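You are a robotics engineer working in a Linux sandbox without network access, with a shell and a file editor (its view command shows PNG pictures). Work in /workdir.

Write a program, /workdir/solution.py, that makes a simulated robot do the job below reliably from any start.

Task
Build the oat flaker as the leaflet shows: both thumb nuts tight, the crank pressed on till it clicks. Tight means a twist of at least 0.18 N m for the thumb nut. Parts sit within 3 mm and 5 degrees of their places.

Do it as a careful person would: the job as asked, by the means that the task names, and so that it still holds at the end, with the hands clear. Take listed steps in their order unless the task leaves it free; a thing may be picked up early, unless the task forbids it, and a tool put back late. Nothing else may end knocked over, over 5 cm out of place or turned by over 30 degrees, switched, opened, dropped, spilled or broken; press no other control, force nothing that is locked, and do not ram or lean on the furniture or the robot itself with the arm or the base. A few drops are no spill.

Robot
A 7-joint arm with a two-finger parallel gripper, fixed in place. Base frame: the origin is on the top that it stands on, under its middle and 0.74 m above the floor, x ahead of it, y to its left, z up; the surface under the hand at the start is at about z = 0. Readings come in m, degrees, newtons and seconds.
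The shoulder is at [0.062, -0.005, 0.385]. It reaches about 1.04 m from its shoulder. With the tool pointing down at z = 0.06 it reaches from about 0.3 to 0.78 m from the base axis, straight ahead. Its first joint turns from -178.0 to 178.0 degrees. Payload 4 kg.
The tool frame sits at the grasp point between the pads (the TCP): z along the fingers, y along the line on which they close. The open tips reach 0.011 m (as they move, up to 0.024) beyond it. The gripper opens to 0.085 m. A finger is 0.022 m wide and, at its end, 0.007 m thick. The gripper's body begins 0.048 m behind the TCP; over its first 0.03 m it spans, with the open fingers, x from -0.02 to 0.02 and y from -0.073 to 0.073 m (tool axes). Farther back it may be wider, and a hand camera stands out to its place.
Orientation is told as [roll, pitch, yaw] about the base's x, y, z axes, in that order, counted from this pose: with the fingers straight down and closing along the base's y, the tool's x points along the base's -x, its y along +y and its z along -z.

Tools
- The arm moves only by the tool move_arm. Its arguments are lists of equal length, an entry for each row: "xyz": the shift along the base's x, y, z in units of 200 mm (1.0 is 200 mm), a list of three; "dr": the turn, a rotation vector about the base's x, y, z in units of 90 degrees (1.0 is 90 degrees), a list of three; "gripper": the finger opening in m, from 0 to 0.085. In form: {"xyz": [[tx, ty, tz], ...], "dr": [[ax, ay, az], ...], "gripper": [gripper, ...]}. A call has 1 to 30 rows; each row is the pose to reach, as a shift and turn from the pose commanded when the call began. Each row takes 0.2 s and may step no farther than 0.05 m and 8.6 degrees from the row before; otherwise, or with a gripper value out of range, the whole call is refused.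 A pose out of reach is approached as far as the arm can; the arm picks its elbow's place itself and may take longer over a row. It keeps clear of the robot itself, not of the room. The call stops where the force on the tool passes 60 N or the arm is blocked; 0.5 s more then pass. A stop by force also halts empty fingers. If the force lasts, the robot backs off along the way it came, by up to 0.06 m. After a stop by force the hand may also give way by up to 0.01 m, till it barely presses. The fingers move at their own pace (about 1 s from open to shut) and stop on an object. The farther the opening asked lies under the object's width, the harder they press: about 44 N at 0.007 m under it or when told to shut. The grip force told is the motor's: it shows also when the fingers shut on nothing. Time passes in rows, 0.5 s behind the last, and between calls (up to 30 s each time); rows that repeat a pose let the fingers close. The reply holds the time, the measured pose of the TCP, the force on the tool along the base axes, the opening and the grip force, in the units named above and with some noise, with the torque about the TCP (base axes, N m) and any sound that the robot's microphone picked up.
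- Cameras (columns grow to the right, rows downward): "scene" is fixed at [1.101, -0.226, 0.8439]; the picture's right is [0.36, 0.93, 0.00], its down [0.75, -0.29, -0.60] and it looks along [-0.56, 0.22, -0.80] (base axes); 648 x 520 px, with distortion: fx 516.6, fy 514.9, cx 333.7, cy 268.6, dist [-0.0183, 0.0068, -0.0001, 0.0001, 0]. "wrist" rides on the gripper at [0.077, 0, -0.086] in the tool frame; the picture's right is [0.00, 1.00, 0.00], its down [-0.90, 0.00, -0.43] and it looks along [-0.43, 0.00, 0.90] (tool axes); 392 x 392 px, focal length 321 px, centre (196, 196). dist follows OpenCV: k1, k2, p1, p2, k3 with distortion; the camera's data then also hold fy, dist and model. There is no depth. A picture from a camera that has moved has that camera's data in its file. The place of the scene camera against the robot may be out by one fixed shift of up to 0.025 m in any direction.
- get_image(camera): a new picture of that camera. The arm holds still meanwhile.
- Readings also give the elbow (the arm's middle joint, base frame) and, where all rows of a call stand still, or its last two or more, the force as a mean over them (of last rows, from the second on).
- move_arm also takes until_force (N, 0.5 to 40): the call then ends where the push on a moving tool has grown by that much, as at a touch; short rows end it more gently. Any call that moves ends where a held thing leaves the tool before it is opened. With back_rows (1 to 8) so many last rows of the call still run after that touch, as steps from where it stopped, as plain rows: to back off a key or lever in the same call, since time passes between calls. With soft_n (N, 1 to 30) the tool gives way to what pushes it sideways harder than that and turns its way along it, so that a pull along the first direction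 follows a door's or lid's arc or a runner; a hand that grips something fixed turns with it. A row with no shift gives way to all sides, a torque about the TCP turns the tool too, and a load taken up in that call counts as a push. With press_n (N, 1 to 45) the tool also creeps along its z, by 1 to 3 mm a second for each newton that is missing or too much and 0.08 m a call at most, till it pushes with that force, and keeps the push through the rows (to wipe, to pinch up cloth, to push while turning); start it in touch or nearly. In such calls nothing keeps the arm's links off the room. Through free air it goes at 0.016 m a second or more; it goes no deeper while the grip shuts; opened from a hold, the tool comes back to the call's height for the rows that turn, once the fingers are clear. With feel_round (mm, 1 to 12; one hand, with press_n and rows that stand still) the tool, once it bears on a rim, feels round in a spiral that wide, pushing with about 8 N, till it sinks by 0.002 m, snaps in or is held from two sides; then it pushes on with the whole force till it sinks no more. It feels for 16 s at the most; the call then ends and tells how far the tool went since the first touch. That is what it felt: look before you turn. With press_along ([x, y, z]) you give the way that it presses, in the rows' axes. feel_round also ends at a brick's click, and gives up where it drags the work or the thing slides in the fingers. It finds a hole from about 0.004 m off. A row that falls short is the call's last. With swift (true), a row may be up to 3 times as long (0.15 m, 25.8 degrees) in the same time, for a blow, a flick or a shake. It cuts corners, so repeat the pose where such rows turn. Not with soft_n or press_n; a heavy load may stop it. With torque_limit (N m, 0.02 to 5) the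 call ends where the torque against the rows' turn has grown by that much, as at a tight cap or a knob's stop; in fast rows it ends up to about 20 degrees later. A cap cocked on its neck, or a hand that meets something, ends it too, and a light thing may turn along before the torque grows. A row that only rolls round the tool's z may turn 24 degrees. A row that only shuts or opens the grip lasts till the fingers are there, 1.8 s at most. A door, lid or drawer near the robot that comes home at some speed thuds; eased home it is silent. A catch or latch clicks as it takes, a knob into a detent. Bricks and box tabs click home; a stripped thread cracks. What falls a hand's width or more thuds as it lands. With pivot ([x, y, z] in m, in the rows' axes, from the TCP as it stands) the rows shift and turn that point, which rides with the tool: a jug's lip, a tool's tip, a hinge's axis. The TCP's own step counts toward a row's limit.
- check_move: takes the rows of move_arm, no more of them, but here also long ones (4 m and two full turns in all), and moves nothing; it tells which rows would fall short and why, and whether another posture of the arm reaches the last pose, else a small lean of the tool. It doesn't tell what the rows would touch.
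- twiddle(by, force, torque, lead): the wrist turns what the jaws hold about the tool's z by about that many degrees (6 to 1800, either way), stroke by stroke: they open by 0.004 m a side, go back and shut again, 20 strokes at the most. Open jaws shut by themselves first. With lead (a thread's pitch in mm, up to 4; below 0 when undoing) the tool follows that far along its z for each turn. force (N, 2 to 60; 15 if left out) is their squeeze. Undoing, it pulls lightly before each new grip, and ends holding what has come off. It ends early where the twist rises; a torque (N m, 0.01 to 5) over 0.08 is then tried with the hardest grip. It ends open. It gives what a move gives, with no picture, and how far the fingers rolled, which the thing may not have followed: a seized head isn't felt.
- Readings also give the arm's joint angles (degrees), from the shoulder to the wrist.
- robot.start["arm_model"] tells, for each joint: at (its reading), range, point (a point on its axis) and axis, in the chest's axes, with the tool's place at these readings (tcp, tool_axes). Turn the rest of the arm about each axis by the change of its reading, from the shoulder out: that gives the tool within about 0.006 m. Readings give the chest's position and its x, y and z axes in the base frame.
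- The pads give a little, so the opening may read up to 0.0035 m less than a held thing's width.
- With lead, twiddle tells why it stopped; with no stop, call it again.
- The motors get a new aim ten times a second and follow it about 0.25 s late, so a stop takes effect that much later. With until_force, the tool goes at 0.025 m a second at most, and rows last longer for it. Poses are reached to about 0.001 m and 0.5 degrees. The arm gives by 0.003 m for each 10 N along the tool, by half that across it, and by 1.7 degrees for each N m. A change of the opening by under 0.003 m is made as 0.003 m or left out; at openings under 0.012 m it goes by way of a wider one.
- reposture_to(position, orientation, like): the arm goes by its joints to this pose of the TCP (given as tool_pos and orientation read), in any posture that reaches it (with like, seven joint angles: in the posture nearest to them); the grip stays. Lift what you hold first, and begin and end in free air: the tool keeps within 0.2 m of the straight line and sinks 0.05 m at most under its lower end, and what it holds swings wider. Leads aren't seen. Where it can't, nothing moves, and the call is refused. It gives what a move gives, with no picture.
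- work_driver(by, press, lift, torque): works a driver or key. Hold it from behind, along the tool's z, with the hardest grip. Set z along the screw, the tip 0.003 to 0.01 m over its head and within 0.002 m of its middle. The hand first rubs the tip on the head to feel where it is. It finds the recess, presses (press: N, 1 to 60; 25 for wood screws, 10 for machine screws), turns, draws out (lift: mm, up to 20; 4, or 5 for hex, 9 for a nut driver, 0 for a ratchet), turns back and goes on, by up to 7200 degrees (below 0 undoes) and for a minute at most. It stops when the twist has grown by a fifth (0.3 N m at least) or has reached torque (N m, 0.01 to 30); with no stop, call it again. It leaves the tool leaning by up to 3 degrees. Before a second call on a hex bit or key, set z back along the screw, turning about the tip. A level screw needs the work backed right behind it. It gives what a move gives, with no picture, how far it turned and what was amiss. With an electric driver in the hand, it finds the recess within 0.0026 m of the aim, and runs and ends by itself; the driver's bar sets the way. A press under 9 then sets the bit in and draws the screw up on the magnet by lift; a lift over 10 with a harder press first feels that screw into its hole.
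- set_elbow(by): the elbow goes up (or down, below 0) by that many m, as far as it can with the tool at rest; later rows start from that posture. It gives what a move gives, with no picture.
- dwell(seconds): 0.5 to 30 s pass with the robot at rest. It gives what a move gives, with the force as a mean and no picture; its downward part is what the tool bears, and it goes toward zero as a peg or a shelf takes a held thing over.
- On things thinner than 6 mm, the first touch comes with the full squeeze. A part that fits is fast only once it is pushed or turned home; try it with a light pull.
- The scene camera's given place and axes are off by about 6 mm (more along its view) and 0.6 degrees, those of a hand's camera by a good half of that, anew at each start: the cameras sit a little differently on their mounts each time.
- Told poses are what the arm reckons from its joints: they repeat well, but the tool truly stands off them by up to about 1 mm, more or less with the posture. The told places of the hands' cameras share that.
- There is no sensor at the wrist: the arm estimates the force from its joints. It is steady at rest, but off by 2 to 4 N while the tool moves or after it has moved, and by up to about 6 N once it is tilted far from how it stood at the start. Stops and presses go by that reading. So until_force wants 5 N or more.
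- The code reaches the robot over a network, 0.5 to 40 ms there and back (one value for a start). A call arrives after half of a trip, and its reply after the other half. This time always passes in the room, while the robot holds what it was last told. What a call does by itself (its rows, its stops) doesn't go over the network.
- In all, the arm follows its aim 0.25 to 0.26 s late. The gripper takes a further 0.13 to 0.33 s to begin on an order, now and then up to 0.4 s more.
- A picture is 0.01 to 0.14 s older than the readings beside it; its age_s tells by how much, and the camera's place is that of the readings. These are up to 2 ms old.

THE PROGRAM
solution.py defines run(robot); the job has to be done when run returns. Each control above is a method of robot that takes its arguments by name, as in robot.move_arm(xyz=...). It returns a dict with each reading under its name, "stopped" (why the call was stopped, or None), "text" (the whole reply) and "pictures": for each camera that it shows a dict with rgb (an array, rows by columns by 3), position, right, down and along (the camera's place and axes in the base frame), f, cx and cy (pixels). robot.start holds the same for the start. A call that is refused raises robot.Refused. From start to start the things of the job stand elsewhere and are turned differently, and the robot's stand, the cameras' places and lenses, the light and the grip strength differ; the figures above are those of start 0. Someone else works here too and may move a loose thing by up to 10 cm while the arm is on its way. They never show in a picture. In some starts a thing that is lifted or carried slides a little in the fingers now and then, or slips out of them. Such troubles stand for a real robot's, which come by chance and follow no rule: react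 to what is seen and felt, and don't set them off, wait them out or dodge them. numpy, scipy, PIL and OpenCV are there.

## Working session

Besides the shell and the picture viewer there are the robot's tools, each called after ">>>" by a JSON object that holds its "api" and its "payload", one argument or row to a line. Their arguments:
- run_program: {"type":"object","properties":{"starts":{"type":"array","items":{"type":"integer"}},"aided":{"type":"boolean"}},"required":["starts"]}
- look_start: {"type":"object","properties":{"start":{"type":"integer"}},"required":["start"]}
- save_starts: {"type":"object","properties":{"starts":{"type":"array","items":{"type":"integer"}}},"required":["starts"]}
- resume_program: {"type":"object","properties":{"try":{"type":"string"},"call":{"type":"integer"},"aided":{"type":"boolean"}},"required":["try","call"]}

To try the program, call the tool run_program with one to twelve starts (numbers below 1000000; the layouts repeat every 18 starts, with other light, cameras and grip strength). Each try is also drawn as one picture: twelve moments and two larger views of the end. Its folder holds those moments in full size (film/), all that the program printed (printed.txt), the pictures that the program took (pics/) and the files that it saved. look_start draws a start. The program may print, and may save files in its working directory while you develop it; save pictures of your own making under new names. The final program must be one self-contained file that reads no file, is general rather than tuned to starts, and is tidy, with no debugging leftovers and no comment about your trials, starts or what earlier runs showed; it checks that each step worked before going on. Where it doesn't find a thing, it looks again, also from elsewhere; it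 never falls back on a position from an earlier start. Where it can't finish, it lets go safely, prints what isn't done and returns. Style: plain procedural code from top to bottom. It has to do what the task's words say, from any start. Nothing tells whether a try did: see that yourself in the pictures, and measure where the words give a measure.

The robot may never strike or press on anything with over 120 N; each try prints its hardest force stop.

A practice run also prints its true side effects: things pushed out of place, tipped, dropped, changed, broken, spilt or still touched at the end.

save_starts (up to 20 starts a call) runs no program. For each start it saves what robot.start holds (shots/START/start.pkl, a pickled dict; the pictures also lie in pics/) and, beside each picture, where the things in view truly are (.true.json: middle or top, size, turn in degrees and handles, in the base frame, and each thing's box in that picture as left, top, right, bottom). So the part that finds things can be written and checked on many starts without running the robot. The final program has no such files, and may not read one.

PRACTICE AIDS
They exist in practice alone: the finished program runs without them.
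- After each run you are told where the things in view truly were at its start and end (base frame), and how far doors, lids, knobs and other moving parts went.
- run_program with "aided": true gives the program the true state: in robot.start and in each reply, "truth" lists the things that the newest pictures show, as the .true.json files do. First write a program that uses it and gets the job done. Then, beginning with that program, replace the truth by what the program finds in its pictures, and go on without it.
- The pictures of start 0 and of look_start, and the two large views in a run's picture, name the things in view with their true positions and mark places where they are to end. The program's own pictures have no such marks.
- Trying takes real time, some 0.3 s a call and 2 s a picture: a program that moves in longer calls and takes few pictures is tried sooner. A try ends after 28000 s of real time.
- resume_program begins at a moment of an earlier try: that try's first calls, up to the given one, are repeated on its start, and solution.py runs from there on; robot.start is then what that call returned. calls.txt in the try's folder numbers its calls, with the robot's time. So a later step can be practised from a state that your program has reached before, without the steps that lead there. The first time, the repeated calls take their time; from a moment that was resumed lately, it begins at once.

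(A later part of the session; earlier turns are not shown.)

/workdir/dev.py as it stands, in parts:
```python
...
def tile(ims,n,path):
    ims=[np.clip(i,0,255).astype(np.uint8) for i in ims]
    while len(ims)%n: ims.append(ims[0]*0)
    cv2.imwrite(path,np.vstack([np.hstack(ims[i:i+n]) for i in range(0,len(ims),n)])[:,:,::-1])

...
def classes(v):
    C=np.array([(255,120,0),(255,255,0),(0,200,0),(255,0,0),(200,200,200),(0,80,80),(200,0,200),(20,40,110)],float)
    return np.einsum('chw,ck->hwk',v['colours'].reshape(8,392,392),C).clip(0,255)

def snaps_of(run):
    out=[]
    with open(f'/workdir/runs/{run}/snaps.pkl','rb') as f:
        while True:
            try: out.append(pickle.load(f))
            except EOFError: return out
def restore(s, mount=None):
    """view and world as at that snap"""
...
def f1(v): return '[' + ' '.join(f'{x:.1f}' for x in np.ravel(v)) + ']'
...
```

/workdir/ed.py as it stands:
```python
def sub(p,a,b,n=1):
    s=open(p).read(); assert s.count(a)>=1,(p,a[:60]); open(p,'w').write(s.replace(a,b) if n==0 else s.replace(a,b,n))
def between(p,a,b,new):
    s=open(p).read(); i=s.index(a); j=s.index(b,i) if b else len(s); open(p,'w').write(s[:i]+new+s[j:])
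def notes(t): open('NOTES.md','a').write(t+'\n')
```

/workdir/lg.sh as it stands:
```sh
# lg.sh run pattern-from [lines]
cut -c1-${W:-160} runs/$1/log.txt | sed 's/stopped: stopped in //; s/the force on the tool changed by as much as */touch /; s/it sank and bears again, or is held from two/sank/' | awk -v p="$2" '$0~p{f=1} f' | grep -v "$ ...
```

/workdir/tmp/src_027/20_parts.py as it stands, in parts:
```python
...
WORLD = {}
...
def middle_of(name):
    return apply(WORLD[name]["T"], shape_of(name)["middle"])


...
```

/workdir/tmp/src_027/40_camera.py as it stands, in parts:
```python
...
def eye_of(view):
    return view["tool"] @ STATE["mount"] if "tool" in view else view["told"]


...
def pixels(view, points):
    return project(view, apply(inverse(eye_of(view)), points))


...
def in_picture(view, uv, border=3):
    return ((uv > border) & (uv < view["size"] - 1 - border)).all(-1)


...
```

>>> {"api": "run_program", "payload": {
  "starts": [54,56,57,58,59,60,63,65,66,67,68,70],
  "aided": true
}}

```text
start 54: the program ran to its end; ended at 1514 s after 694 calls; force stops 0; side effects: none; picture: runs/027_start54/film.png
truly, at the start (base frame, m): flaker frame middle [0.548, -0.018, 0.076], turned 135.0 degrees; flake scoop middle [0.826, -0.291, 0.032], turned 135.0 degrees; bearing bar middle [0.588, 0.127, 0.008], turned -133.0 degrees; keeper bar middle [0.733, -0.327, 0.02], turned -158.0 degrees; bearing bar middle [0.461, 0.096, 0.025], turned -20.0 degrees; keeper bar middle [0.735, -0.063, 0.019], turned 124.0 degrees; drive roller middle [0.343, 0.185, 0.029], turned 45.0 degrees; idle roller middle [0.741, -0.213, 0.029], turned 45.0 degrees; bridge plate middle [0.622, -0.205, 0.026], turned 135.0 degrees; hopper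 middle [0.365, -0.081, 0.031], turned 18.0 degrees; hopper lid middle [0.311, 0.048, 0.03], turned 131.0 degrees; thumb nut middle [0.631, 0.049, 0.01], turned -113.0 degrees; thumb nut middle [0.415, 0.03, 0.021], turned -144.0 degrees; crank handle middle [0.232, 0.192, 0.024], turned -135.0 degrees; flaker leaflet middle [0.345, -0.248, 0.133], turned 132.0 degrees; flaker board middle [0.53, -0.035, 0.011], turned 135.0 degrees
truly, at the end (base frame, m): flaker frame middle [0.548, -0.018, 0.076], turned 135.0 degrees; flake scoop middle [0.557, -0.007, 0.048], turned 135.0 degrees; bearing bar middle [0.578, -0.048, 0.095], turned 135.0 degrees; keeper bar middle [0.518, 0.012, 0.112], turned -46.0 degrees; bearing bar middle [0.517, 0.012, 0.095], turned -45.0 degrees; keeper bar middle [0.578, -0.047, 0.112], turned 135.0 degrees; drive roller middle [0.55, 0.002, 0.101], turned 45.0 degrees; idle roller middle [0.536, -0.029, 0.101], turned 45.0 degrees; bridge plate middle [0.548, -0.018, 0.122], turned -45.0 degrees; hopper middle [0.547, -0.018, 0.151], turned 44.0 degrees; hopper lid middle [0.547, -0.019, 0.193], turned 128.0 degrees; thumb nut middle [0.578, -0.047, 0.133], turned 166.0 degrees; thumb nut middle [0.518, 0.012, 0.133], turned -180.0 degrees; crank handle middle [0.493, 0.055, 0.076], turned -135.0 degrees; flaker board middle [0.53, -0.035, 0.011], turned 135.0 degrees; flaker leaflet middle [0.345, -0.248, 0.133], turned 132.0 degrees
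The oat flaker is built.

start 56: the program ran to its end; ended at 1464 s after 618 calls; force stops 0; side effects: none; picture: runs/027_start56/film.png
truly, at the start (base frame, m): flaker frame middle [0.597, -0.042, 0.075], turned -108.0 degrees; flake scoop middle [0.809, -0.39, 0.032], turned 99.0 degrees; bearing bar middle [0.473, -0.159, 0.025], turned -176.0 degrees; keeper bar middle [0.522, -0.244, 0.02], turned -27.0 degrees; bearing bar middle [0.399, -0.059, 0.025], turned 41.0 degrees; keeper bar middle [0.463, 0.085, 0.02], turned 147.0 degrees; drive roller middle [0.336, 0.103, 0.029], turned 45.0 degrees; idle roller middle [0.734, -0.295, 0.029], turned 45.0 degrees; bridge plate middle [0.615, -0.287, 0.026], turned 135.0 degrees; hopper middle [0.378, -0.122, 0.047], turned 59.0 degrees; hopper lid middle [0.254, 0.02, 0.03], turned -152.0 degrees; thumb nut middle [0.695, -0.424, 0.021], turned 99.0 degrees; thumb nut middle [0.378, 0.143, 0.021], turned -160.0 degrees; crank handle middle [0.225, 0.111, 0.024], turned -135.0 degrees
truly, at the end (base frame, m): flaker frame middle [0.57, -0.063, 0.076], turned -107.0 degrees; flake scoop middle [0.557, -0.059, 0.048], turned -107.0 degrees; bearing bar middle [0.583, -0.023, 0.095], turned -107.0 degrees; keeper bar middle [0.583, -0.023, 0.112], turned -107.0 degrees; bearing bar middle [0.558, -0.103, 0.095], turned 73.0 degrees; keeper bar middle [0.558, -0.103, 0.112], turned -107.0 degrees; drive roller middle [0.551, -0.07, 0.101], turned 163.0 degrees; idle roller middle [0.584, -0.069, 0.101], turned 163.0 degrees; bridge plate middle [0.57, -0.064, 0.122], turned -107.0 degrees; hopper middle [0.569, -0.065, 0.151], turned 73.0 degrees; hopper lid middle [0.568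, -0.065, 0.193], turned -159.0 degrees; thumb nut middle [0.558, -0.104, 0.133], turned 124.0 degrees; thumb nut middle [0.583, -0.023, 0.133], turned 159.0 degrees; crank handle middle [0.531, -0.144, 0.076], turned -17.0 degrees; flaker board middle [0.523, -0.117, 0.011], turned 135.0 degrees; flaker leaflet middle [0.317, -0.284, 0.133], turned 135.0 degrees
The oat flaker is built.

start 57: the program ran to its end; ended at 1890 s after 799 calls; force stops 0; side effects: none; picture: runs/027_start57/film.png
truly, at the start (base frame, m): flaker frame middle [0.447, 0.354, 0.076], turned 166.0 degrees; flake scoop middle [0.428, -0.04, 0.032], turned 90.0 degrees; bearing bar middle [0.455, 0.225, 0.025], turned 90.0 degrees; keeper bar middle [0.313, -0.007, 0.02], turned -39.0 degrees; bearing bar middle [0.548, 0.188, 0.008], turned 176.0 degrees; keeper bar middle [0.344, 0.519, 0.02], turned -170.0 degrees; drive roller middle [0.423, 0.638, 0.029], turned 0.0 degrees; idle roller middle [0.423, 0.075, 0.029], turned 0.0 degrees; bridge plate middle [0.345, 0.165, 0.026], turned 90.0 degrees; hopper middle [0.311, 0.347, 0.047], turned 64.0 degrees; hopper lid middle [0.493, 0.674, 0.03], turned -179.0 degrees; thumb nut middle [0.413, 0.188, 0.021], turned 15.0 degrees; thumb nut middle [0.265, 0.559, 0.013], turned -91.0 degrees; crank handle middle [0.35, 0.721, 0.024], turned 180.0 degrees; flaker leaflet middle [0.127, 0.353, 0.133], turned 94.0 degrees
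truly, at the end (base frame, m): flaker frame middle [0.447, 0.354, 0.076], turned 166.0 degrees; flake scoop middle [0.449, 0.367, 0.048], turned 166.0 degrees; bearing bar middle [0.406, 0.364, 0.095], turned 166.0 degrees; keeper bar middle [0.488, 0.344, 0.112], turned -14.0 degrees; bearing bar middle [0.488, 0.343, 0.095], turned -14.0 degrees; keeper bar middle [0.406, 0.364, 0.112], turned 166.0 degrees; drive roller middle [0.438, 0.371, 0.101], turned 76.0 degrees; idle roller middle [0.444, 0.338, 0.101], turned -105.0 degrees; bridge plate middle [0.447, 0.353, 0.122], turned -14.0 degrees; hopper middle [0.446, 0.352, 0.151], turned 53.0 degrees; hopper lid middle [0.445, 0.352, 0.193], turned 175.0 degrees; thumb nut middle [0.406, 0.364, 0.133], turned 15.0 degrees; thumb nut middle [0.488, 0.343, 0.133], turned 65.0 degrees; crank handle middle [0.363, 0.39, 0.076], turned -105.0 degrees; flaker board middle [0.4, 0.35, 0.011], turned 90.0 degrees; flaker leaflet middle [0.069, 0.362, 0.133], turned 101.0 degrees
The oat flaker is built.

start 58: the program ran to its end; ended at 1589 s after 655 calls; force stops 0; side effects: none; picture: runs/027_start58/film.png
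truly, at the start (base frame, m): flaker frame middle [0.59, 0.02, 0.075], turned 150.0 degrees; flake scoop middle [0.275, -0.19, 0.032], turned 45.0 degrees; bearing bar middle [0.459, -0.104, 0.025], turned 165.0 degrees; keeper bar middle [0.351, 0.091, 0.02], turned 153.0 degrees; bearing bar middle [0.668, 0.36, 0.025], turned 86.0 degrees; keeper bar middle [0.672, 0.197, 0.02], turned -72.0 degrees; drive roller middle [0.75, 0.293, 0.029], turned -45.0 degrees; idle roller middle [0.352, -0.105, 0.029], turned -45.0 degrees; bridge plate middle [0.361, 0.014, 0.026], turned 45.0 degrees; hopper middle [0.57, 0.294, 0.047], turned -38.0 degrees; hopper lid middle [0.852, 0.272, 0.03], turned -118.0 degrees; thumb nut middle [0.333, -0.255, 0.021], turned 121.0 degrees; thumb nut middle [0.55, 0.156, 0.021], turned 172.0 degrees; crank handle middle [0.758, 0.404, 0.024], turned 135.0 degrees; flaker leaflet middle [0.305, 0.276, 0.133], turned 49.0 degrees; flaker board middle [0.53, 0.106, 0.011], turned 45.0 degrees
truly, at the end (base frame, m): flaker frame middle [0.567, 0.044, 0.076], turned 149.0 degrees; flake scoop middle [0.573, 0.057, 0.048], turned 149.0 degrees; bearing bar middle [0.531, 0.067, 0.095], turned 149.0 degrees; keeper bar middle [0.531, 0.067, 0.112], turned 149.0 degrees; bearing bar middle [0.603, 0.023, 0.095], turned 149.0 degrees; keeper bar middle [0.603, 0.023, 0.112], turned -31.0 degrees; drive roller middle [0.565, 0.064, 0.101], turned 59.0 degrees; idle roller middle [0.559, 0.032, 0.101], turned -122.0 degrees; bridge plate middle [0.566, 0.044, 0.122], turned -32.0 degrees; hopper middle [0.568, 0.045, 0.151], turned -75.0 degrees; hopper lid middle [0.569, 0.045, 0.193], turned -140.0 degrees; thumb nut middle [0.531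, 0.066, 0.133], turned 152.0 degrees; thumb nut middle [0.603, 0.022, 0.133], turned 103.0 degrees; crank handle middle [0.498, 0.103, 0.076], turned -121.0 degrees; flaker board middle [0.53, 0.106, 0.011], turned 45.0 degrees; flaker leaflet middle [0.305, 0.276, 0.133], turned 49.0 degrees
The oat flaker is built.

start 59: the program ran to its end; ended at 1648 s after 661 calls; force stops 0; side effects: none; picture: runs/027_start59/film.png
truly, at the start (base frame, m): flaker frame middle [0.389, 0.298, 0.076], turned -23.0 degrees; flake scoop middle [0.428, -0.09, 0.032], turned 90.0 degrees; bearing bar middle [0.509, 0.002, 0.025], turned 79.0 degrees; keeper bar middle [0.529, 0.134, 0.018], turned -123.0 degrees; bearing bar middle [0.532, 0.553, 0.022], turned 91.0 degrees; keeper bar middle [0.397, 0.749, 0.008], turned 4.0 degrees; drive roller middle [0.423, 0.588, 0.029], turned 0.0 degrees; idle roller middle [0.423, 0.025, 0.029], turned 0.0 degrees; bridge plate middle [0.345, 0.115, 0.026], turned 90.0 degrees; hopper middle [0.299, 0.443, 0.047], turned 98.0 degrees; hopper lid middle [0.3, 0.59, 0.03], turned -77.0 degrees; thumb nut middle [0.333, -0.072, 0.021], turned -47.0 degrees; thumb nut middle [0.265, 0.523, 0.013], turned -94.0 degrees; crank handle middle [0.35, 0.671, 0.024], turned 180.0 degrees; flaker board middle [0.4, 0.3, 0.011], turned 90.0 degrees; flaker leaflet middle [0.132, 0.373, 0.133], turned 95.0 degrees
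truly, at the end (base frame, m): flaker frame middle [0.39, 0.297, 0.076], turned -24.0 degrees; flake scoop middle [0.385, 0.284, 0.048], turned -22.0 degrees; bearing bar middle [0.429, 0.281, 0.095], turned 156.0 degrees; keeper bar middle [0.429, 0.28, 0.112], turned -24.0 degrees; bearing bar middle [0.351, 0.315, 0.096], turned 156.0 degrees; keeper bar middle [0.397, 0.749, 0.008], turned 4.0 degrees; drive roller middle [0.395, 0.278, 0.101], turned -114.0 degrees; idle roller middle [0.396, 0.312, 0.101], turned -114.0 degrees; bridge plate middle [0.389, 0.297, 0.122], turned -23.0 degrees; hopper middle [0.39, 0.298, 0.151], turned 74.0 degrees; hopper lid middle [0.391, 0.298, 0.193], turned -110.0 degrees; thumb nut middle [0.428, 0.28, 0.133], turned -24.0 degrees; thumb nut middle [0.351, 0.314, 0.132], turned 118.0 degrees; crank handle middle [0.466, 0.249, 0.076], turned 66.0 degrees; flaker board middle [0.4, 0.3, 0.011], turned 90.0 degrees; flaker leaflet middle [0.132, 0.373, 0.133], turned 95.0 degrees
The oat flaker is built.

start 60: the program ran to its end; ended at 1360 s after 569 calls; force stops 0; side effects: none; picture: runs/027_start60/film.png
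truly, at the start (base frame, m): flaker frame middle [0.487, -0.405, 0.075], turned -91.0 degrees; flake scoop middle [0.06, -0.328, 0.032], turned 0.0 degrees; bearing bar middle [0.327, -0.389, 0.025], turned -131.0 degrees; keeper bar middle [0.148, -0.219, 0.02], turned 120.0 degrees; bearing bar middle [0.643, -0.357, 0.025], turned -176.0 degrees; keeper bar middle [0.746, -0.424, 0.019], turned -20.0 degrees; drive roller middle [0.738, -0.323, 0.029], turned -90.0 degrees; idle roller middle [0.175, -0.323, 0.029], turned -90.0 degrees; bridge plate middle [0.265, -0.245, 0.026], turned 0.0 degrees; hopper middle [0.495, -0.182, 0.047], turned 167.0 degrees; hopper lid middle [0.704, -0.201, 0.03], turned 142.0 degrees; thumb nut middle [0.079, -0.437, 0.013], turned -177.0 degrees; thumb nut middle [0.607, -0.189, 0.021], turned 10.0 degrees; crank handle middle [0.822, -0.25, 0.024], turned 90.0 degrees; flaker board middle [0.45, -0.3, 0.011], turned 0.0 degrees; flaker leaflet middle [0.482, -0.019, 0.133], turned 2.0 degrees
truly, at the end (base frame, m): flaker frame middle [0.485, -0.367, 0.076], turned -91.0 degrees; flake scoop middle [0.471, -0.367, 0.048], turned -91.0 degrees; bearing bar middle [0.484, -0.409, 0.095], turned -91.0 degrees; keeper bar middle [0.485, -0.325, 0.112], turned -91.0 degrees; bearing bar middle [0.486, -0.325, 0.095], turned -92.0 degrees; keeper bar middle [0.484, -0.409, 0.112], turned 88.0 degrees; drive roller middle [0.469, -0.379, 0.101], turned 179.0 degrees; idle roller middle [0.501, -0.368, 0.101], turned 178.0 degrees; bridge plate middle [0.485, -0.367, 0.122], turned -91.0 degrees; hopper middle [0.486, -0.368, 0.151], turned 139.0 degrees; hopper lid middle [0.486, -0.367, 0.193], turned 107.0 degrees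; thumb nut middle [0.484, -0.409, 0.133], turned 44.0 degrees; thumb nut middle [0.486, -0.325, 0.133], turned -22.0 degrees; crank handle middle [0.468, -0.456, 0.076], turned 0.0 degrees; flaker board middle [0.45, -0.299, 0.011], turned 0.0 degrees
The oat flaker is built.

start 63: the program ran to its end; ended at 1597 s after 724 calls; force stops 0; side effects: none; picture: runs/027_start63/film.png
truly, at the start (base frame, m): flaker frame middle [0.46, -0.01, 0.076], turned -119.0 degrees; flake scoop middle [0.213, -0.19, 0.032], turned 46.0 degrees; bearing bar middle [0.617, 0.14, 0.025], turned 171.0 degrees; keeper bar middle [0.343, 0.118, 0.02], turned -172.0 degrees; bearing bar middle [0.421, 0.189, 0.025], turned -84.0 degrees; keeper bar middle [0.71, 0.218, 0.02], turned -166.0 degrees; drive roller middle [0.682, 0.3, 0.029], turned -44.0 degrees; idle roller middle [0.29, -0.104, 0.029], turned -44.0 degrees; bridge plate middle [0.296, 0.015, 0.026], turned 46.0 degrees; hopper middle [0.486, 0.268, 0.047], turned 128.0 degrees; hopper lid middle [0.556, 0.396, 0.024], turned 106.0 degrees; thumb nut middle [0.562, 0.047, 0.021], turned -134.0 degrees; thumb nut middle [0.738, 0.279, 0.021], turned -144.0 degrees; crank handle middle [0.688, 0.411, 0.024], turned 136.0 degrees
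truly, at the end (base frame, m): flaker frame middle [0.46, -0.01, 0.076], turned -119.0 degrees; flake scoop middle [0.448, -0.004, 0.048], turned -119.0 degrees; bearing bar middle [0.44, -0.047, 0.095], turned 61.0 degrees; keeper bar middle [0.44, -0.047, 0.112], turned 61.0 degrees; bearing bar middle [0.48, 0.027, 0.095], turned -118.0 degrees; keeper bar middle [0.481, 0.026, 0.112], turned 62.0 degrees; drive roller middle [0.44, -0.014, 0.101], turned 151.0 degrees; idle roller middle [0.473, -0.018, 0.101], turned -29.0 degrees; bridge plate middle [0.461, -0.01, 0.122], turned 62.0 degrees; hopper middle [0.46, -0.01, 0.151], turned 93.0 degrees; hopper lid middle [0.459, -0.01, 0.193], turned 23.0 degrees; thumb nut middle [0.44, -0.047, 0.133], turned 127.0 degrees; thumb nut middle [0.48, 0.027, 0.133], turned 96.0 degrees; crank handle middle [0.404, -0.083, 0.076], turned -28.0 degrees; flaker board middle [0.465, 0.11, 0.011], turned 46.0 degrees
The oat flaker is built.

start 65: the program ran to its end; ended at 1545 s after 629 calls; force stops 0; side effects: none; picture: runs/027_start65/film.png
truly, at the start (base frame, m): flaker frame middle [0.584, 0.023, 0.076], turned -60.0 degrees; flake scoop middle [0.823, -0.288, 0.032], turned 135.0 degrees; bearing bar middle [0.8, -0.156, 0.025], turned 149.0 degrees; keeper bar middle [0.717, -0.324, 0.02], turned -115.0 degrees; bearing bar middle [0.436, 0.096, 0.025], turned 36.0 degrees; keeper bar middle [0.361, -0.017, 0.02], turned -41.0 degrees; drive roller middle [0.339, 0.187, 0.029], turned 45.0 degrees; idle roller middle [0.738, -0.211, 0.029], turned 45.0 degrees; bridge plate middle [0.619, -0.202, 0.026], turned 135.0 degrees; hopper middle [0.499, -0.142, 0.047], turned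 101.0 degrees; hopper lid middle [0.274, 0.033, 0.025], turned 29.0 degrees; thumb nut middle [0.867, -0.18, 0.013], turned -53.0 degrees; thumb nut middle [0.35, 0.251, 0.021], turned 8.0 degrees; crank handle middle [0.228, 0.194, 0.024], turned -135.0 degrees
truly, at the end (base frame, m): flaker frame middle [0.584, 0.023, 0.076], turned -60.0 degrees; flake scoop middle [0.572, 0.017, 0.048], turned -60.0 degrees; bearing bar middle [0.606, -0.013, 0.095], turned 120.0 degrees; keeper bar middle [0.606, -0.014, 0.112], turned -60.0 degrees; bearing bar middle [0.563, 0.059, 0.095], turned 120.0 degrees; keeper bar middle [0.563, 0.059, 0.112], turned -60.0 degrees; drive roller middle [0.577, 0.005, 0.101], turned -150.0 degrees; idle roller middle [0.599, 0.029, 0.101], turned 30.0 degrees; bridge plate middle [0.585, 0.023, 0.122], turned 120.0 degrees; hopper middle [0.585, 0.023, 0.151], turned 114.0 degrees; hopper lid middle [0.586, 0.024, 0.193], turned 60.0 degrees; thumb nut middle [0.563, 0.06, 0.133], turned -103.0 degrees; thumb nut middle [0.605, -0.013, 0.133], turned -41.0 degrees; crank handle middle [0.618, -0.061, 0.076], turned 31.0 degrees; flaker board middle [0.527, -0.033, 0.011], turned 135.0 degrees; flaker leaflet middle [0.322, -0.22, 0.133], turned 135.0 degrees
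The oat flaker is built.

start 66: the program ran to its end; ended at 625 s after 263 calls; force stops 0; side effects: none; picture: runs/027_start66/film.png
truly, at the start (base frame, m): flaker frame middle [0.565, -0.076, 0.076], turned -165.0 degrees; flake scoop middle [0.812, -0.361, 0.032], turned 135.0 degrees; bearing bar middle [0.89, -0.329, 0.025], turned 49.0 degrees; keeper bar middle [0.681, -0.191, 0.02], turned 135.0 degrees; bearing bar middle [0.175, 0.028, 0.008], turned 63.0 degrees; keeper bar middle [0.433, 0.062, 0.02], turned 135.0 degrees; drive roller middle [0.332, 0.119, 0.029], turned 45.0 degrees; idle roller middle [0.727, -0.283, 0.029], turned 45.0 degrees; bridge plate middle [0.608, -0.273, 0.026], turned 135.0 degrees; hopper middle [0.422, -0.141, 0.047], turned 22.0 degrees; hopper lid middle [0.355, -0.07, 0.03], turned 24.0 degrees; thumb nut middle [0.483, -0.223, 0.021], turned -49.0 degrees; thumb nut middle [0.323, 0.225, 0.021], turned 120.0 degrees; crank handle middle [0.222, 0.127, 0.024], turned -135.0 degrees; flaker board middle [0.518, -0.103, 0.011], turned 135.0 degrees
truly, at the end (base frame, m): flaker frame middle [0.565, -0.076, 0.076], turned -165.0 degrees; flake scoop middle [0.561, -0.063, 0.048], turned -166.0 degrees; bearing bar middle [0.89, -0.329, 0.025], turned 49.0 degrees; keeper bar middle [0.681, -0.191, 0.02], turned 135.0 degrees; bearing bar middle [0.524, -0.087, 0.096], turned 15.0 degrees; keeper bar middle [0.433, 0.062, 0.02], turned 135.0 degrees; drive roller middle [0.332, 0.119, 0.029], turned 45.0 degrees; idle roller middle [0.727, -0.283, 0.029], turned 45.0 degrees; bridge plate middle [0.608, -0.273, 0.026], turned 135.0 degrees; hopper middle [0.422, -0.141, 0.047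], turned 22.0 degrees; hopper lid middle [0.355, -0.07, 0.03], turned 24.0 degrees; thumb nut middle [0.483, -0.223, 0.021], turned -49.0 degrees; thumb nut middle [0.323, 0.225, 0.021], turned 120.0 degrees; crank handle middle [0.222, 0.127, 0.024], turned -135.0 degrees; flaker leaflet middle [0.346, -0.322, 0.133], turned 132.0 degrees
Stopped: dev: Stuck('the bearing was not found'). Not fitted: bearing 2, idle roller, drive roller, keeper 1, keeper 2, bridge, nut 1, nut 2, hopper, lid, crank

start 67: the program ran to its end; ended at 1408 s after 586 calls; force stops 0; side effects: none; picture: runs/027_start67/film.png
truly, at the start (base frame, m): flaker frame middle [0.569, 0.002, 0.076], turned 146.0 degrees; flake scoop middle [0.826, -0.291, 0.032], turned 135.0 degrees; bearing bar middle [0.526, -0.188, 0.025], turned -144.0 degrees; keeper bar middle [0.629, -0.317, 0.006], turned -134.0 degrees; bearing bar middle [0.464, 0.096, 0.025], turned -50.0 degrees; keeper bar middle [0.274, 0.083, 0.02], turned -85.0 degrees; drive roller middle [0.343, 0.185, 0.029], turned 45.0 degrees; idle roller middle [0.741, -0.213, 0.029], turned 45.0 degrees; bridge plate middle [0.622, -0.205, 0.026], turned 135.0 degrees; hopper middle [0.398, 0.022, 0.047], turned -53.0 degrees; hopper lid middle [0.44, -0.092, 0.03], turned -32.0 degrees; thumb nut middle [0.82, -0.14, 0.01], turned 20.0 degrees; thumb nut middle [0.417, 0.271, 0.013], turned 133.0 degrees; crank handle middle [0.232, 0.192, 0.024], turned -135.0 degrees; flaker board middle [0.53, -0.035, 0.011], turned 135.0 degrees
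truly, at the end (base frame, m): flaker frame middle [0.569, 0.002, 0.076], turned 145.0 degrees; flake scoop middle [0.576, 0.013, 0.048], turned 145.0 degrees; bearing bar middle [0.604, -0.023, 0.095], turned -35.0 degrees; keeper bar middle [0.604, -0.022, 0.112], turned -35.0 degrees; bearing bar middle [0.534, 0.025, 0.095], turned -35.0 degrees; keeper bar middle [0.534, 0.026, 0.112], turned -35.0 degrees; drive roller middle [0.567, 0.021, 0.101], turned 55.0 degrees; idle roller middle [0.56, -0.012, 0.101], turned 55.0 degrees; bridge plate middle [0.57, 0.001, 0.122], turned -35.0 degrees; hopper middle [0.569, 0.002, 0.151], turned -68.0 degrees; hopper lid middle [0.569, 0.002, 0.193], turned -25.0 degrees; thumb nut middle [0.535, 0.026, 0.133], turned 10.0 degrees; thumb nut middle [0.604, -0.022, 0.133], turned 73.0 degrees; crank handle middle [0.504, 0.065, 0.076], turned 41.0 degrees; flaker board middle [0.53, -0.035, 0.011], turned 135.0 degrees; flaker leaflet middle [0.34, -0.246, 0.133], turned 138.0 degrees
The oat flaker is built.

start 68: the program ran to its end; ended at 1344 s after 556 calls; force stops 0; side effects: none; picture: runs/027_start68/film.png
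truly, at the start (base frame, m): flaker frame middle [0.548, 0.088, 0.076], turned 45.0 degrees; flake scoop middle [0.218, -0.142, 0.032], turned -124.0 degrees; bearing bar middle [0.426, -0.158, 0.025], turned -45.0 degrees; keeper bar middle [0.397, 0.151, 0.019], turned 80.0 degrees; bearing bar middle [0.649, 0.161, 0.025], turned -131.0 degrees; keeper bar middle [0.748, 0.16, 0.02], turned -133.0 degrees; drive roller middle [0.75, 0.293, 0.029], turned -45.0 degrees; idle roller middle [0.352, -0.105, 0.029], turned -45.0 degrees; bridge plate middle [0.361, 0.014, 0.026], turned 45.0 degrees; hopper middle [0.531, 0.247, 0.047], turned 88.0 degrees; hopper lid middle [0.63, 0.343, 0.03], turned 71.0 degrees; thumb nut middle [0.336, -0.25, 0.021], turned 178.0 degrees; thumb nut middle [0.686, 0.223, 0.021], turned 112.0 degrees; crank handle middle [0.758, 0.404, 0.024], turned 135.0 degrees; flaker leaflet middle [0.333, 0.304, 0.133], turned 45.0 degrees; flaker board middle [0.53, 0.106, 0.011], turned 45.0 degrees
truly, at the end (base frame, m): flaker frame middle [0.548, 0.088, 0.076], turned 45.0 degrees; flake scoop middle [0.559, 0.078, 0.048], turned 47.0 degrees; bearing bar middle [0.578, 0.119, 0.095], turned -135.0 degrees; keeper bar middle [0.519, 0.058, 0.112], turned 45.0 degrees; bearing bar middle [0.519, 0.059, 0.095], turned -135.0 degrees; keeper bar middle [0.578, 0.118, 0.112], turned -135.0 degrees; drive roller middle [0.569, 0.087, 0.101], turned -45.0 degrees; idle roller middle [0.538, 0.1, 0.101], turned -45.0 degrees; bridge plate middle [0.548, 0.089, 0.122], turned 45.0 degrees; hopper middle [0.549, 0.088, 0.151], turned 70.0 degrees; hopper lid middle [0.549, 0.089, 0.193], turned 52.0 degrees; thumb nut middle [0.518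, 0.059, 0.133], turned -134.0 degrees; thumb nut middle [0.578, 0.118, 0.133], turned 86.0 degrees; crank handle middle [0.623, 0.142, 0.076], turned 135.0 degrees; flaker board middle [0.53, 0.106, 0.011], turned 45.0 degrees; flaker leaflet middle [0.333, 0.304, 0.133], turned 45.0 degrees
The oat flaker is built.

start 70: the program ran to its end; ended at 1667 s after 722 calls; force stops 0; side effects: none; picture: runs/027_start70/film.png
truly, at the start (base frame, m): flaker frame middle [0.431, 0.393, 0.075], turned 100.0 degrees; flake scoop middle [0.834, 0.32, 0.032], turned 179.0 degrees; bearing bar middle [0.644, 0.409, 0.025], turned 93.0 degrees; keeper bar middle [0.758, 0.179, 0.02], turned -158.0 degrees; bearing bar middle [0.32, 0.353, 0.025], turned 179.0 degrees; keeper bar middle [0.408, 0.186, 0.02], turned -139.0 degrees; drive roller middle [0.156, 0.323, 0.029], turned 89.0 degrees; idle roller middle [0.719, 0.316, 0.029], turned 89.0 degrees; bridge plate middle [0.628, 0.239, 0.026], turned 179.0 degrees; hopper middle [0.271, 0.217, 0.047], turned 16.0 degrees; hopper lid middle [0.188, 0.262, 0.03], turned 1.0 degrees; thumb nut middle [0.863, 0.444, 0.007], turned -73.0 degrees; thumb nut middle [0.044, 0.341, 0.021], turned -35.0 degrees; crank handle middle [0.072, 0.251, 0.024], turned -91.0 degrees
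truly, at the end (base frame, m): flaker frame middle [0.429, 0.361, 0.076], turned 100.0 degrees; flake scoop middle [0.442, 0.365, 0.048], turned 99.0 degrees; bearing bar middle [0.421, 0.403, 0.095], turned 100.0 degrees; keeper bar middle [0.422, 0.403, 0.112], turned -80.0 degrees; bearing bar middle [0.435, 0.319, 0.095], turned 99.0 degrees; keeper bar middle [0.436, 0.32, 0.112], turned -80.0 degrees; drive roller middle [0.441, 0.377, 0.101], turned 10.0 degrees; bridge plate middle [0.428, 0.36, 0.122], turned -80.0 degrees; hopper middle [0.427, 0.361, 0.151], turned 8.0 degrees; hopper lid middle [0.427, 0.361, 0.193], turned -26.0 degrees; thumb nut middle [0.422, 0.402, 0.133], turned -154.0 degrees; thumb nut middle [0.436, 0.32, 0.133], turned -107.0 degrees; crank handle middle [0.427, 0.452, 0.076], turned -170.0 degrees; flaker board middle [0.444, 0.296, 0.011], turned 179.0 degrees; flaker leaflet middle [0.45, 0.02, 0.133], turned 180.0 degrees
The oat flaker is built.
```

```bash
cd /workdir && python -c "
from ed import *
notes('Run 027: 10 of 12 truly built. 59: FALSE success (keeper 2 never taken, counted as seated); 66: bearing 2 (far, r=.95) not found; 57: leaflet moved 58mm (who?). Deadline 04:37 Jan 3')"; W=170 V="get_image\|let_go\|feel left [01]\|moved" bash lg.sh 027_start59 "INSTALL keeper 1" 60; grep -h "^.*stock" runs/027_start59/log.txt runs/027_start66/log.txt
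```

```text
387s #204 INSTALL keeper 1
393s #209    recognise keeper 1 q=0.95 ('[529.7 134.2 17.3]', 'up [-1.3 2.1 9.7]')
393s #209   locate keeper 1 True turn[-1.1 -0.2 0.1] shift[-0.0 0.4 -0.7] ERR[0.7 0.2 -0.7] tilt 15/16
393s #209   plan keeper 1 cost 7.0 x1 w16 G[0.0 0.0 32.7] dir[0.0 0.0 -10.0] tilts 15,0 open 30 8s
412s #218    grip q=0.74 turn[-0.0 0.0 0.0] shift[-1.5 0.0 0.0] ERR[-1.9 -1.4 1.2] tilt 15/15
412s #218   take keeper 1 True w 0.016 F 29.1
421s #222    grip q=0.76 turn[-0.0 -0.0 -0.0] shift[1.0 0.0 -0.0] ERR[-1.3 0.4 0.9] tilt 0/1
421s #222    frame True turn[-0.0 0.0 0.3] shift[0.1 -0.3 0.0] ERR[1.0 0.5 -0.5] tilt 0/0
424s #226    grip q=0.59 turn[-0.0 -0.0 -0.0] shift[0.4 0.0 -0.0] ERR[0.1 1.0 0.9] tilt 0/1
424s #226    frame True turn[-0.0 0.0 -0.1] shift[0.5 -0.2 -0.0] ERR[0.8 1.0 -0.5] tilt 0/0
426s #229    move_arm row 4: touch F [-0.4, -1.0, 0.0] w 0.016 {}
427s #229    feel left 30.7 F [-0.4 -1.0 0.0]
427s #230    move_arm row 3: sank F [0.9, -1.6, 0.7] w 0.016 {'the tool went since the first touch': [-0.0008,
432s #231    grip q=0.64 turn[-0.0 -0.0 -0.0] shift[0.2 0.0 -0.0] ERR[-0.3 1.3 1.2] tilt 0/1
434s #232   bring_to_seat True
443s #238    frame True turn[-0.0 0.0 -0.1] shift[0.4 -0.4 0.0] ERR[-1.5 -0.2 0.3] tilt 0/0
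443s #238   check_seat keeper 1 True turn[0.0 0.0 0.0] shift[0.1 -0.4 0.0] seen turn[-0.0 -0.8 -0.2] shift[0.1 -0.4 -0.4] ERR[1.0 -0.6 0.6] tilt 0/0
443s #238 INSTALLED keeper 1
443s #238 INSTALL keeper 2
454s #243    recognise keeper 2 q=0.33 ('[268.7 -298.7 6.0]', 'up [0.0 -0.0 10.0]')
454s #243    recognise keeper 2 q=0.38 ('[266.7 -259.5 8.0]', 'up [-10.0 -0.0 0.0]')
481s #260    recognise keeper 2 q=0.31 ('[118.4 38.8 48.0]', 'up [0.0 -10.0 0.0]')
481s #260    recognise keeper 2 q=0.19 ('[286.9 215.5 139.7]', 'up [-3.5 -3.5 8.7]')
481s #260    recognise keeper 2 q=-0.03 ('[406.5 122.4 22.0]', 'up [-10.0 -0.0 0.0]')
481s #260    recognise keeper 2 q=0.57 ('[352.0 314.4 112.9]', 'up [-9.3 0.0 3.8]')
481s #260    recognise keeper 2 q=0.00 
481s #260    recognise keeper 2 q=0.57 ('[335.4 -208.3 24.9]', 'up [-1.9 -3.4 -9.2]')
481s #260    recognise keeper 2 q=0.00 
481s #260    recognise keeper 2 q=0.00 
481s #260    recognise keeper 2 q=0.00 
495s #264    recognise keeper 2 q=0.68 ('[352.6 313.6 112.1]', 'up [4.2 -0.0 9.1]')
495s #264    recognise keeper 2 q=0.56 ('[578.7 129.2 31.8]', 'up [5.0 -5.8 6.4]')
495s #264    recognise keeper 2 q=0.00 
495s #264   locate keeper 2 True turn[-21.3 -13.6 65.0] shift[62.0 574.7 106.7] ERR[1.6 -0.4 0.1] tilt 25/0
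495s #264   plan keeper 2 cost 9.5 x1 w16 G[0.0 18.0 32.7] dir[0.0 0.0 -10.0] tilts 25,0 open 30 3s
512s #270    move_arm row 1: the held thing left the tool; the commanded  F [-0.3, -3.1, 2.3] w 0.0 {}
517s #272   take keeper 2 False w 0.0301 F 0.2
524s #276    recognise keeper 2 q=0.62 ('[352.5 314.5 112.2]', 'up [1.3 0.1 9.9]')
524s #276    recognise keeper 2 q=0.00 
524s #276    recognise keeper 2 q=0.00 
524s #276   locate keeper 2 True turn[8.0 15.4 0.6] shift[-1.7 1.7 -0.4] ERR[1.5 -0.5 0.2] tilt 7/0
524s #276   plan keeper 2 cost 12.2 x2 w16 G[0.0 37.0 32.7] dir[0.0 0.0 -10.0] tilts 7,0 open 30 7s
541s #281    move_arm row 1: the held thing left the tool; the commanded  F [-0.2, -1.0, 0.7] w 0.0 {}
546s #283   take keeper 2 False w 0.0301 F 0.0
550s #287    recognise keeper 2 q=0.62 ('[351.5 314.8 113.0]', 'up [-0.2 -0.0 10.0]')
550s #287    recognise keeper 2 q=0.00 
550s #287    recognise keeper 2 q=0.00 
550s #287   locate keeper 2 True turn[-13.1 4.1 179.2] shift[-1.6 0.5 0.7] ERR[-0.5 -0.2 1.0] tilt 1/0
550s #287   plan keeper 2 cost 12.5 x2 w16 G[0.0 43.9 -19.8] dir[0.0 -2.6 9.7] tilts 15,15 open 30 6s
568s #294    grip q=0.79 turn[0.0 -0.0 -0.1] shift[-1.0 -0.1 0.0] ERR[0.7 1.1 -0.8] tilt 178/0
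568s #294   take keeper 2 True w 0.016 F 28.3
574s #298    grip q=0.83 turn[0.0 -0.0 -0.1] shift[0.1 -0.0 0.0] ERR[0.9 0.7 0.0] tilt 180/1
580s #302   set_down True
586s #306    recognise keeper 2 q=0.99 ('[471.0 -79.5 20.1]', 'up [-0.0 -0.0 10.0]')
586s #306   locate keeper 2 True turn[180.0 0.3 0.2] shift[1.1 0.6 -12.8] ERR[1.0 -0.5 0.1] tilt 0/0
586s #306   plan keeper 2 cost 6.7 x1 w16 G[0.0 -0.0 -20.7] dir[0.0 0.0 10.0] tilts 0,0 open 30 4s
600s #314    grip q=0.77 turn[0.0 0.0 -0.1] shift[-1.6 0.0 -0.0] ERR[-0.2 0.2 -0.4] tilt 180/0
600s #314   take keeper 2 True w 0.016 F 28.7
607s #318    grip q=0.85 turn[0.0 0.0 -0.0] shift[-0.0 0.0 0.0] ERR[-0.6 0.8 -0.5] tilt 180/0
607s #318    frame True turn[-0.0 -0.0 -0.2] shift[-0.3 1.0 -0.0] ERR[1.0 0.2 -0.5] tilt 0/0
43s #23 stock None mount turn[-0.1 -0.1 -0.5] shift[2.3 -1.1 -2.6] missing []
45s #23 stock None mount turn[0.1 -0.1 -0.0] shift[-2.8 2.6 1.2] missing []
```

```bash
cd /workdir && W=150 V="get_image\|let_go\|feel left [01]\|moved" bash lg.sh 027_start66 "INSTALL bearing 2" 70
```

```text
285s #138 INSTALL bearing 2
292s #143    recognise bearing 2 q=0.40 ('[522.4 233.3 8.2]', 'up [-10.0 -0.0 0.0]')
292s #143    recognise bearing 2 q=0.42 ('[588.7 165.5 8.1]', 'up [-10.0 0.0 0.0]')
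292s #143    recognise bearing 2 q=0.47 ('[492.8 263.5 10.8]', 'up [-0.0 0.0 -10.0]')
292s #143    way round margin 0.10 views 2 turned 1 up [0.1 0.0 -10.0]
300s #147    recognise bearing 2 q=0.53 ('[487.9 271.3 10.6]', 'up [-0.0 0.0 10.0]')
300s #147    recognise bearing 2 q=0.00 
300s #147    recognise bearing 2 q=0.54 ('[485.5 273.6 10.6]', 'up [-0.0 -0.0 10.0]')
300s #147    way round margin 0.05 views 2 turned 180 up [0.0 -0.0 -10.0]
306s #151    recognise bearing 2 q=0.46 ('[513.5 276.9 8.1]', 'up [-10.0 0.0 0.0]')
306s #151    recognise bearing 2 q=0.38 ('[477.2 194.0 10.5]', 'up [-0.0 -0.0 10.0]')
306s #151    recognise bearing 2 q=0.00 
316s #157    recognise bearing 2 q=0.48 ('[648.9 91.2 7.9]', 'up [10.0 0.0 -0.0]')
316s #157    recognise bearing 2 q=0.00 
316s #157    recognise bearing 2 q=0.00 
316s #157    recognise bearing 2 q=0.00 
316s #157    recognise bearing 2 q=0.41 ('[469.0 268.4 10.3]', 'up [0.0 -0.0 10.0]')
316s #157    recognise bearing 2 q=0.26 ('[472.7 315.5 10.5]', 'up [-0.0 -0.0 10.0]')
316s #157    recognise bearing 2 q=0.00 
316s #157    recognise bearing 2 q=0.41 ('[470.4 267.0 10.4]', 'up [0.0 -0.0 10.0]')
326s #161    recognise bearing 2 q=0.38 ('[659.2 129.1 8.0]', 'up [-10.0 0.0 0.0]')
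326s #161    recognise bearing 2 q=0.43 ('[699.3 73.0 10.7]', 'up [-0.0 -0.0 -10.0]')
326s #161    recognise bearing 2 q=0.00 
326s #161    way round margin 0.02 views 2 turned 180 up [0.1 -0.0 10.0]
332s #165    recognise bearing 2 q=0.14 ('[730.1 106.0 10.5]', 'up [0.0 -0.0 10.0]')
332s #165    recognise bearing 2 q=0.00 
332s #165    recognise bearing 2 q=0.41 ('[721.2 -49.8 10.5]', 'up [0.0 0.0 -10.0]')
348s #174    recognise bearing 2 q=0.30 ('[305.8 -140.6 13.2]', 'up [5.9 0.0 -8.1]')
348s #174    recognise bearing 2 q=0.32 ('[538.8 -46.1 155.2]', 'up [-3.6 -3.8 -8.5]')
348s #174    recognise bearing 2 q=0.05 ('[463.4 -15.7 169.2]', 'up [2.3 1.0 9.7]')
348s #174    recognise bearing 2 q=0.49 ('[641.4 75.7 10.4]', 'up [0.0 0.0 10.0]')
348s #174    recognise bearing 2 q=0.43 ('[605.9 -274.5 24.4]', 'up [0.0 -0.0 10.0]')
348s #174    recognise bearing 2 q=0.21 ('[376.6 -221.5 10.5]', 'up [0.0 -0.0 -10.0]')
348s #174    recognise bearing 2 q=0.60 ('[630.9 -262.9 44.5]', 'up [1.5 -4.2 9.0]')
348s #174    recognise bearing 2 q=0.34 ('[388.8 -245.9 10.0]', 'up [-4.8 -0.4 8.7]')
348s #174    recognise bearing 2 q=0.59 ('[527.1 -296.7 19.7]', 'up [-5.4 0.4 8.4]')
348s #174    recognise bridge q=0.47 ('[609.6 -273.8 25.8]', 'up [-0.0 -0.0 10.0]')
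348s #174    recognise bridge q=0.52 ('[610.0 -273.4 25.9]', 'up [0.0 -0.0 10.0]')
348s #174    recognise bridge q=0.00 
382s #178    recognise bearing 2 q=0.26 ('[622.9 -268.4 24.5]', 'up [-0.0 0.0 10.0]')
382s #178    recognise bearing 2 q=0.00 
382s #178    recognise bearing 2 q=0.00 
410s #193    recognise bearing 2 q=0.26 ('[545.7 -412.2 48.0]', 'up [-0.0 -10.0 0.0]')
410s #193    recognise bearing 2 q=0.39 ('[647.5 69.4 10.5]', 'up [0.0 -0.0 10.0]')
410s #193    recognise bearing 2 q=0.41 ('[645.6 71.3 10.5]', 'up [0.0 -0.0 10.0]')
410s #193    recognise bearing 2 q=0.36 ('[650.1 66.8 10.5]', 'up [-0.0 -0.0 10.0]')
410s #193    recognise bearing 2 q=0.37 ('[453.7 261.5 10.4]', 'up [-0.0 -0.0 10.0]')
410s #193    recognise bearing 2 q=0.40 ('[958.2 -238.0 7.9]', 'up [-10.0 -0.0 -0.0]')
410s #193    recognise bearing 2 q=0.27 ('[579.3 -516.2 48.0]', 'up [-0.0 -10.0 0.0]')
410s #193    recognise bearing 2 q=0.08 ('[314.0 -188.7 10.5]', 'up [0.0 0.0 10.0]')
410s #193    recognise bearing 2 q=0.08 ('[390.4 -247.9 7.9]', 'up [10.0 0.0 -0.0]')
444s #207    recognise bearing 2 q=0.26 ('[304.9 -143.3 10.4]', 'up [-0.0 0.0 -10.0]')
444s #207    recognise bearing 2 q=0.46 ('[700.8 14.2 10.4]', 'up [0.0 -0.0 10.0]')
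444s #207    recognise bearing 2 q=0.15 ('[713.0 -142.9 170.7]', 'up [-8.2 -2.4 5.2]')
444s #207    recognise bearing 2 q=0.10 ('[701.8 -94.3 132.9]', 'up [5.3 -0.6 8.4]')
444s #207    recognise bearing 2 q=0.25 ('[337.8 -179.0 13.0]', 'up [-5.9 -0.0 8.1]')
444s #207    recognise bearing 2 q=0.29 ('[305.4 -142.8 10.5]', 'up [-0.0 0.0 -10.0]')
444s #207    recognise bearing 2 q=0.35 ('[404.7 -264.8 8.0]', 'up [-10.0 0.0 -0.0]')
444s #207    recognise bearing 2 q=0.40 ('[478.0 243.9 10.5]', 'up [-0.0 0.0 10.0]')
444s #207    recognise bearing 2 q=0.43 ('[473.0 -340.7 8.0]', 'up [-10.0 0.0 -0.0]')
471s #211    recognise bearing 2 q=0.34 ('[713.9 24.4 10.5]', 'up [0.0 -0.0 10.0]')
471s #211    recognise bearing 2 q=0.46 ('[643.2 76.5 8.0]', 'up [-10.0 0.0 -0.0]')
471s #211    recognise bearing 2 q=0.00 
471s #211    way round margin 0.02 views 2 turned 0 up [-10.0 -0.0 -0.0]
483s #216    recognise bearing 2 q=0.48 ('[647.6 69.7 10.5]', 'up [0.0 -0.0 10.0]')
483s #216    recognise bearing 2 q=0.56 ('[585.7 131.4 10.5]', 'up [0.0 0.0 10.0]')
483s #216    recognise bearing 2 q=0.50 ('[646.6 70.9 10.4]', 'up [0.0 -0.0 10.0]')
483s #216    way round margin 0.10 views 2 turned 0 up [0.0 0.0 10.0]
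495s #221    recognise bearing 2 q=0.27 ('[585.0 129.3 10.5]', 'up [-0.0 0.0 10.0]')
495s #221    recognise bearing 2 q=0.30 ('[689.1 120.7 10.5]', 'up [0.0 0.0 10.0]')
```

```bash
cd /workdir && cat > t39.py <<'EOF'
exec(open('dev.py').read())
import sys
ims=[]
for run,name,P in (('027_start59','keeper 2',(0.397,0.749,0.008)),('027_start66','bearing 2',(0.89,-0.329,0.025))):
    S=snaps_of(run); P=np.array(P); W=[s for s in S if s['n']>24][0]
    for s in S[:7]:
        s=dict(s,world=W['world'],mount=W['mount']); v=restore(s); uv=pixels(v,P)
        print(run,s['n'],f1(uv),in_picture(v,uv,0),f1(1e3*eye_of(v)[:3,3]))
        if in_picture(v,uv,-60): ims+= [v['rgb'],classes(v)]
    print({n:f1(1e3*middle_of(n)) for n in WORLD if n[:3] in('kee','bea')})
tile(ims,4,'tmp/v.png')
EOF
python t39.py
```

```text
027_start59 3 [1642.3 -238.1] False [318.9 -2.5 442.2]
027_start59 5 [862.3 -12.6] False [320.0 278.7 442.6]
027_start59 7 [14.9 -669.7] False [552.8 78.0 448.0]
027_start59 9 [429.6 -94.4] False [326.0 271.2 450.8]
027_start59 11 [358.2 -82.0] False [307.3 560.2 440.2]
027_start59 13 [95.6 105.6] True [564.7 452.8 436.9]
027_start59 15 [195.7 132.0] True [260.3 707.4 449.1]
{'keeper 1': '[529.8 133.7 18.0]', 'keeper 2': '[292.9 -262.1 5.9]', 'bearing 1': '[533.3 553.1 22.7]', 'bearing 2': '[509.0 1.1 25.2]'}
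027_start66 3 [748.1 839.9] False [326.9 184.1 443.3]
027_start66 5 [2575.3 -1031.1] False [483.3 -20.5 409.6]
027_start66 7 [376.7 313.1] True [269.3 139.5 415.7]
027_start66 9 [480.7 88.3] False [547.4 33.5 450.8]
027_start66 11 [145.0 -66.3] False [505.0 -298.6 439.0]
027_start66 13 [242.6 52.9] True [746.5 -107.3 436.2]
027_start66 15 [125.0 141.3] True [707.7 -492.1 440.0]
{'keeper 1': '[432.2 63.2 20.0]', 'keeper 2': '[681.6 -189.7 20.3]', 'bearing 1': '[173.0 26.9 9.6]', 'bearing 2': '[515.6 201.5 9.9]'}
```

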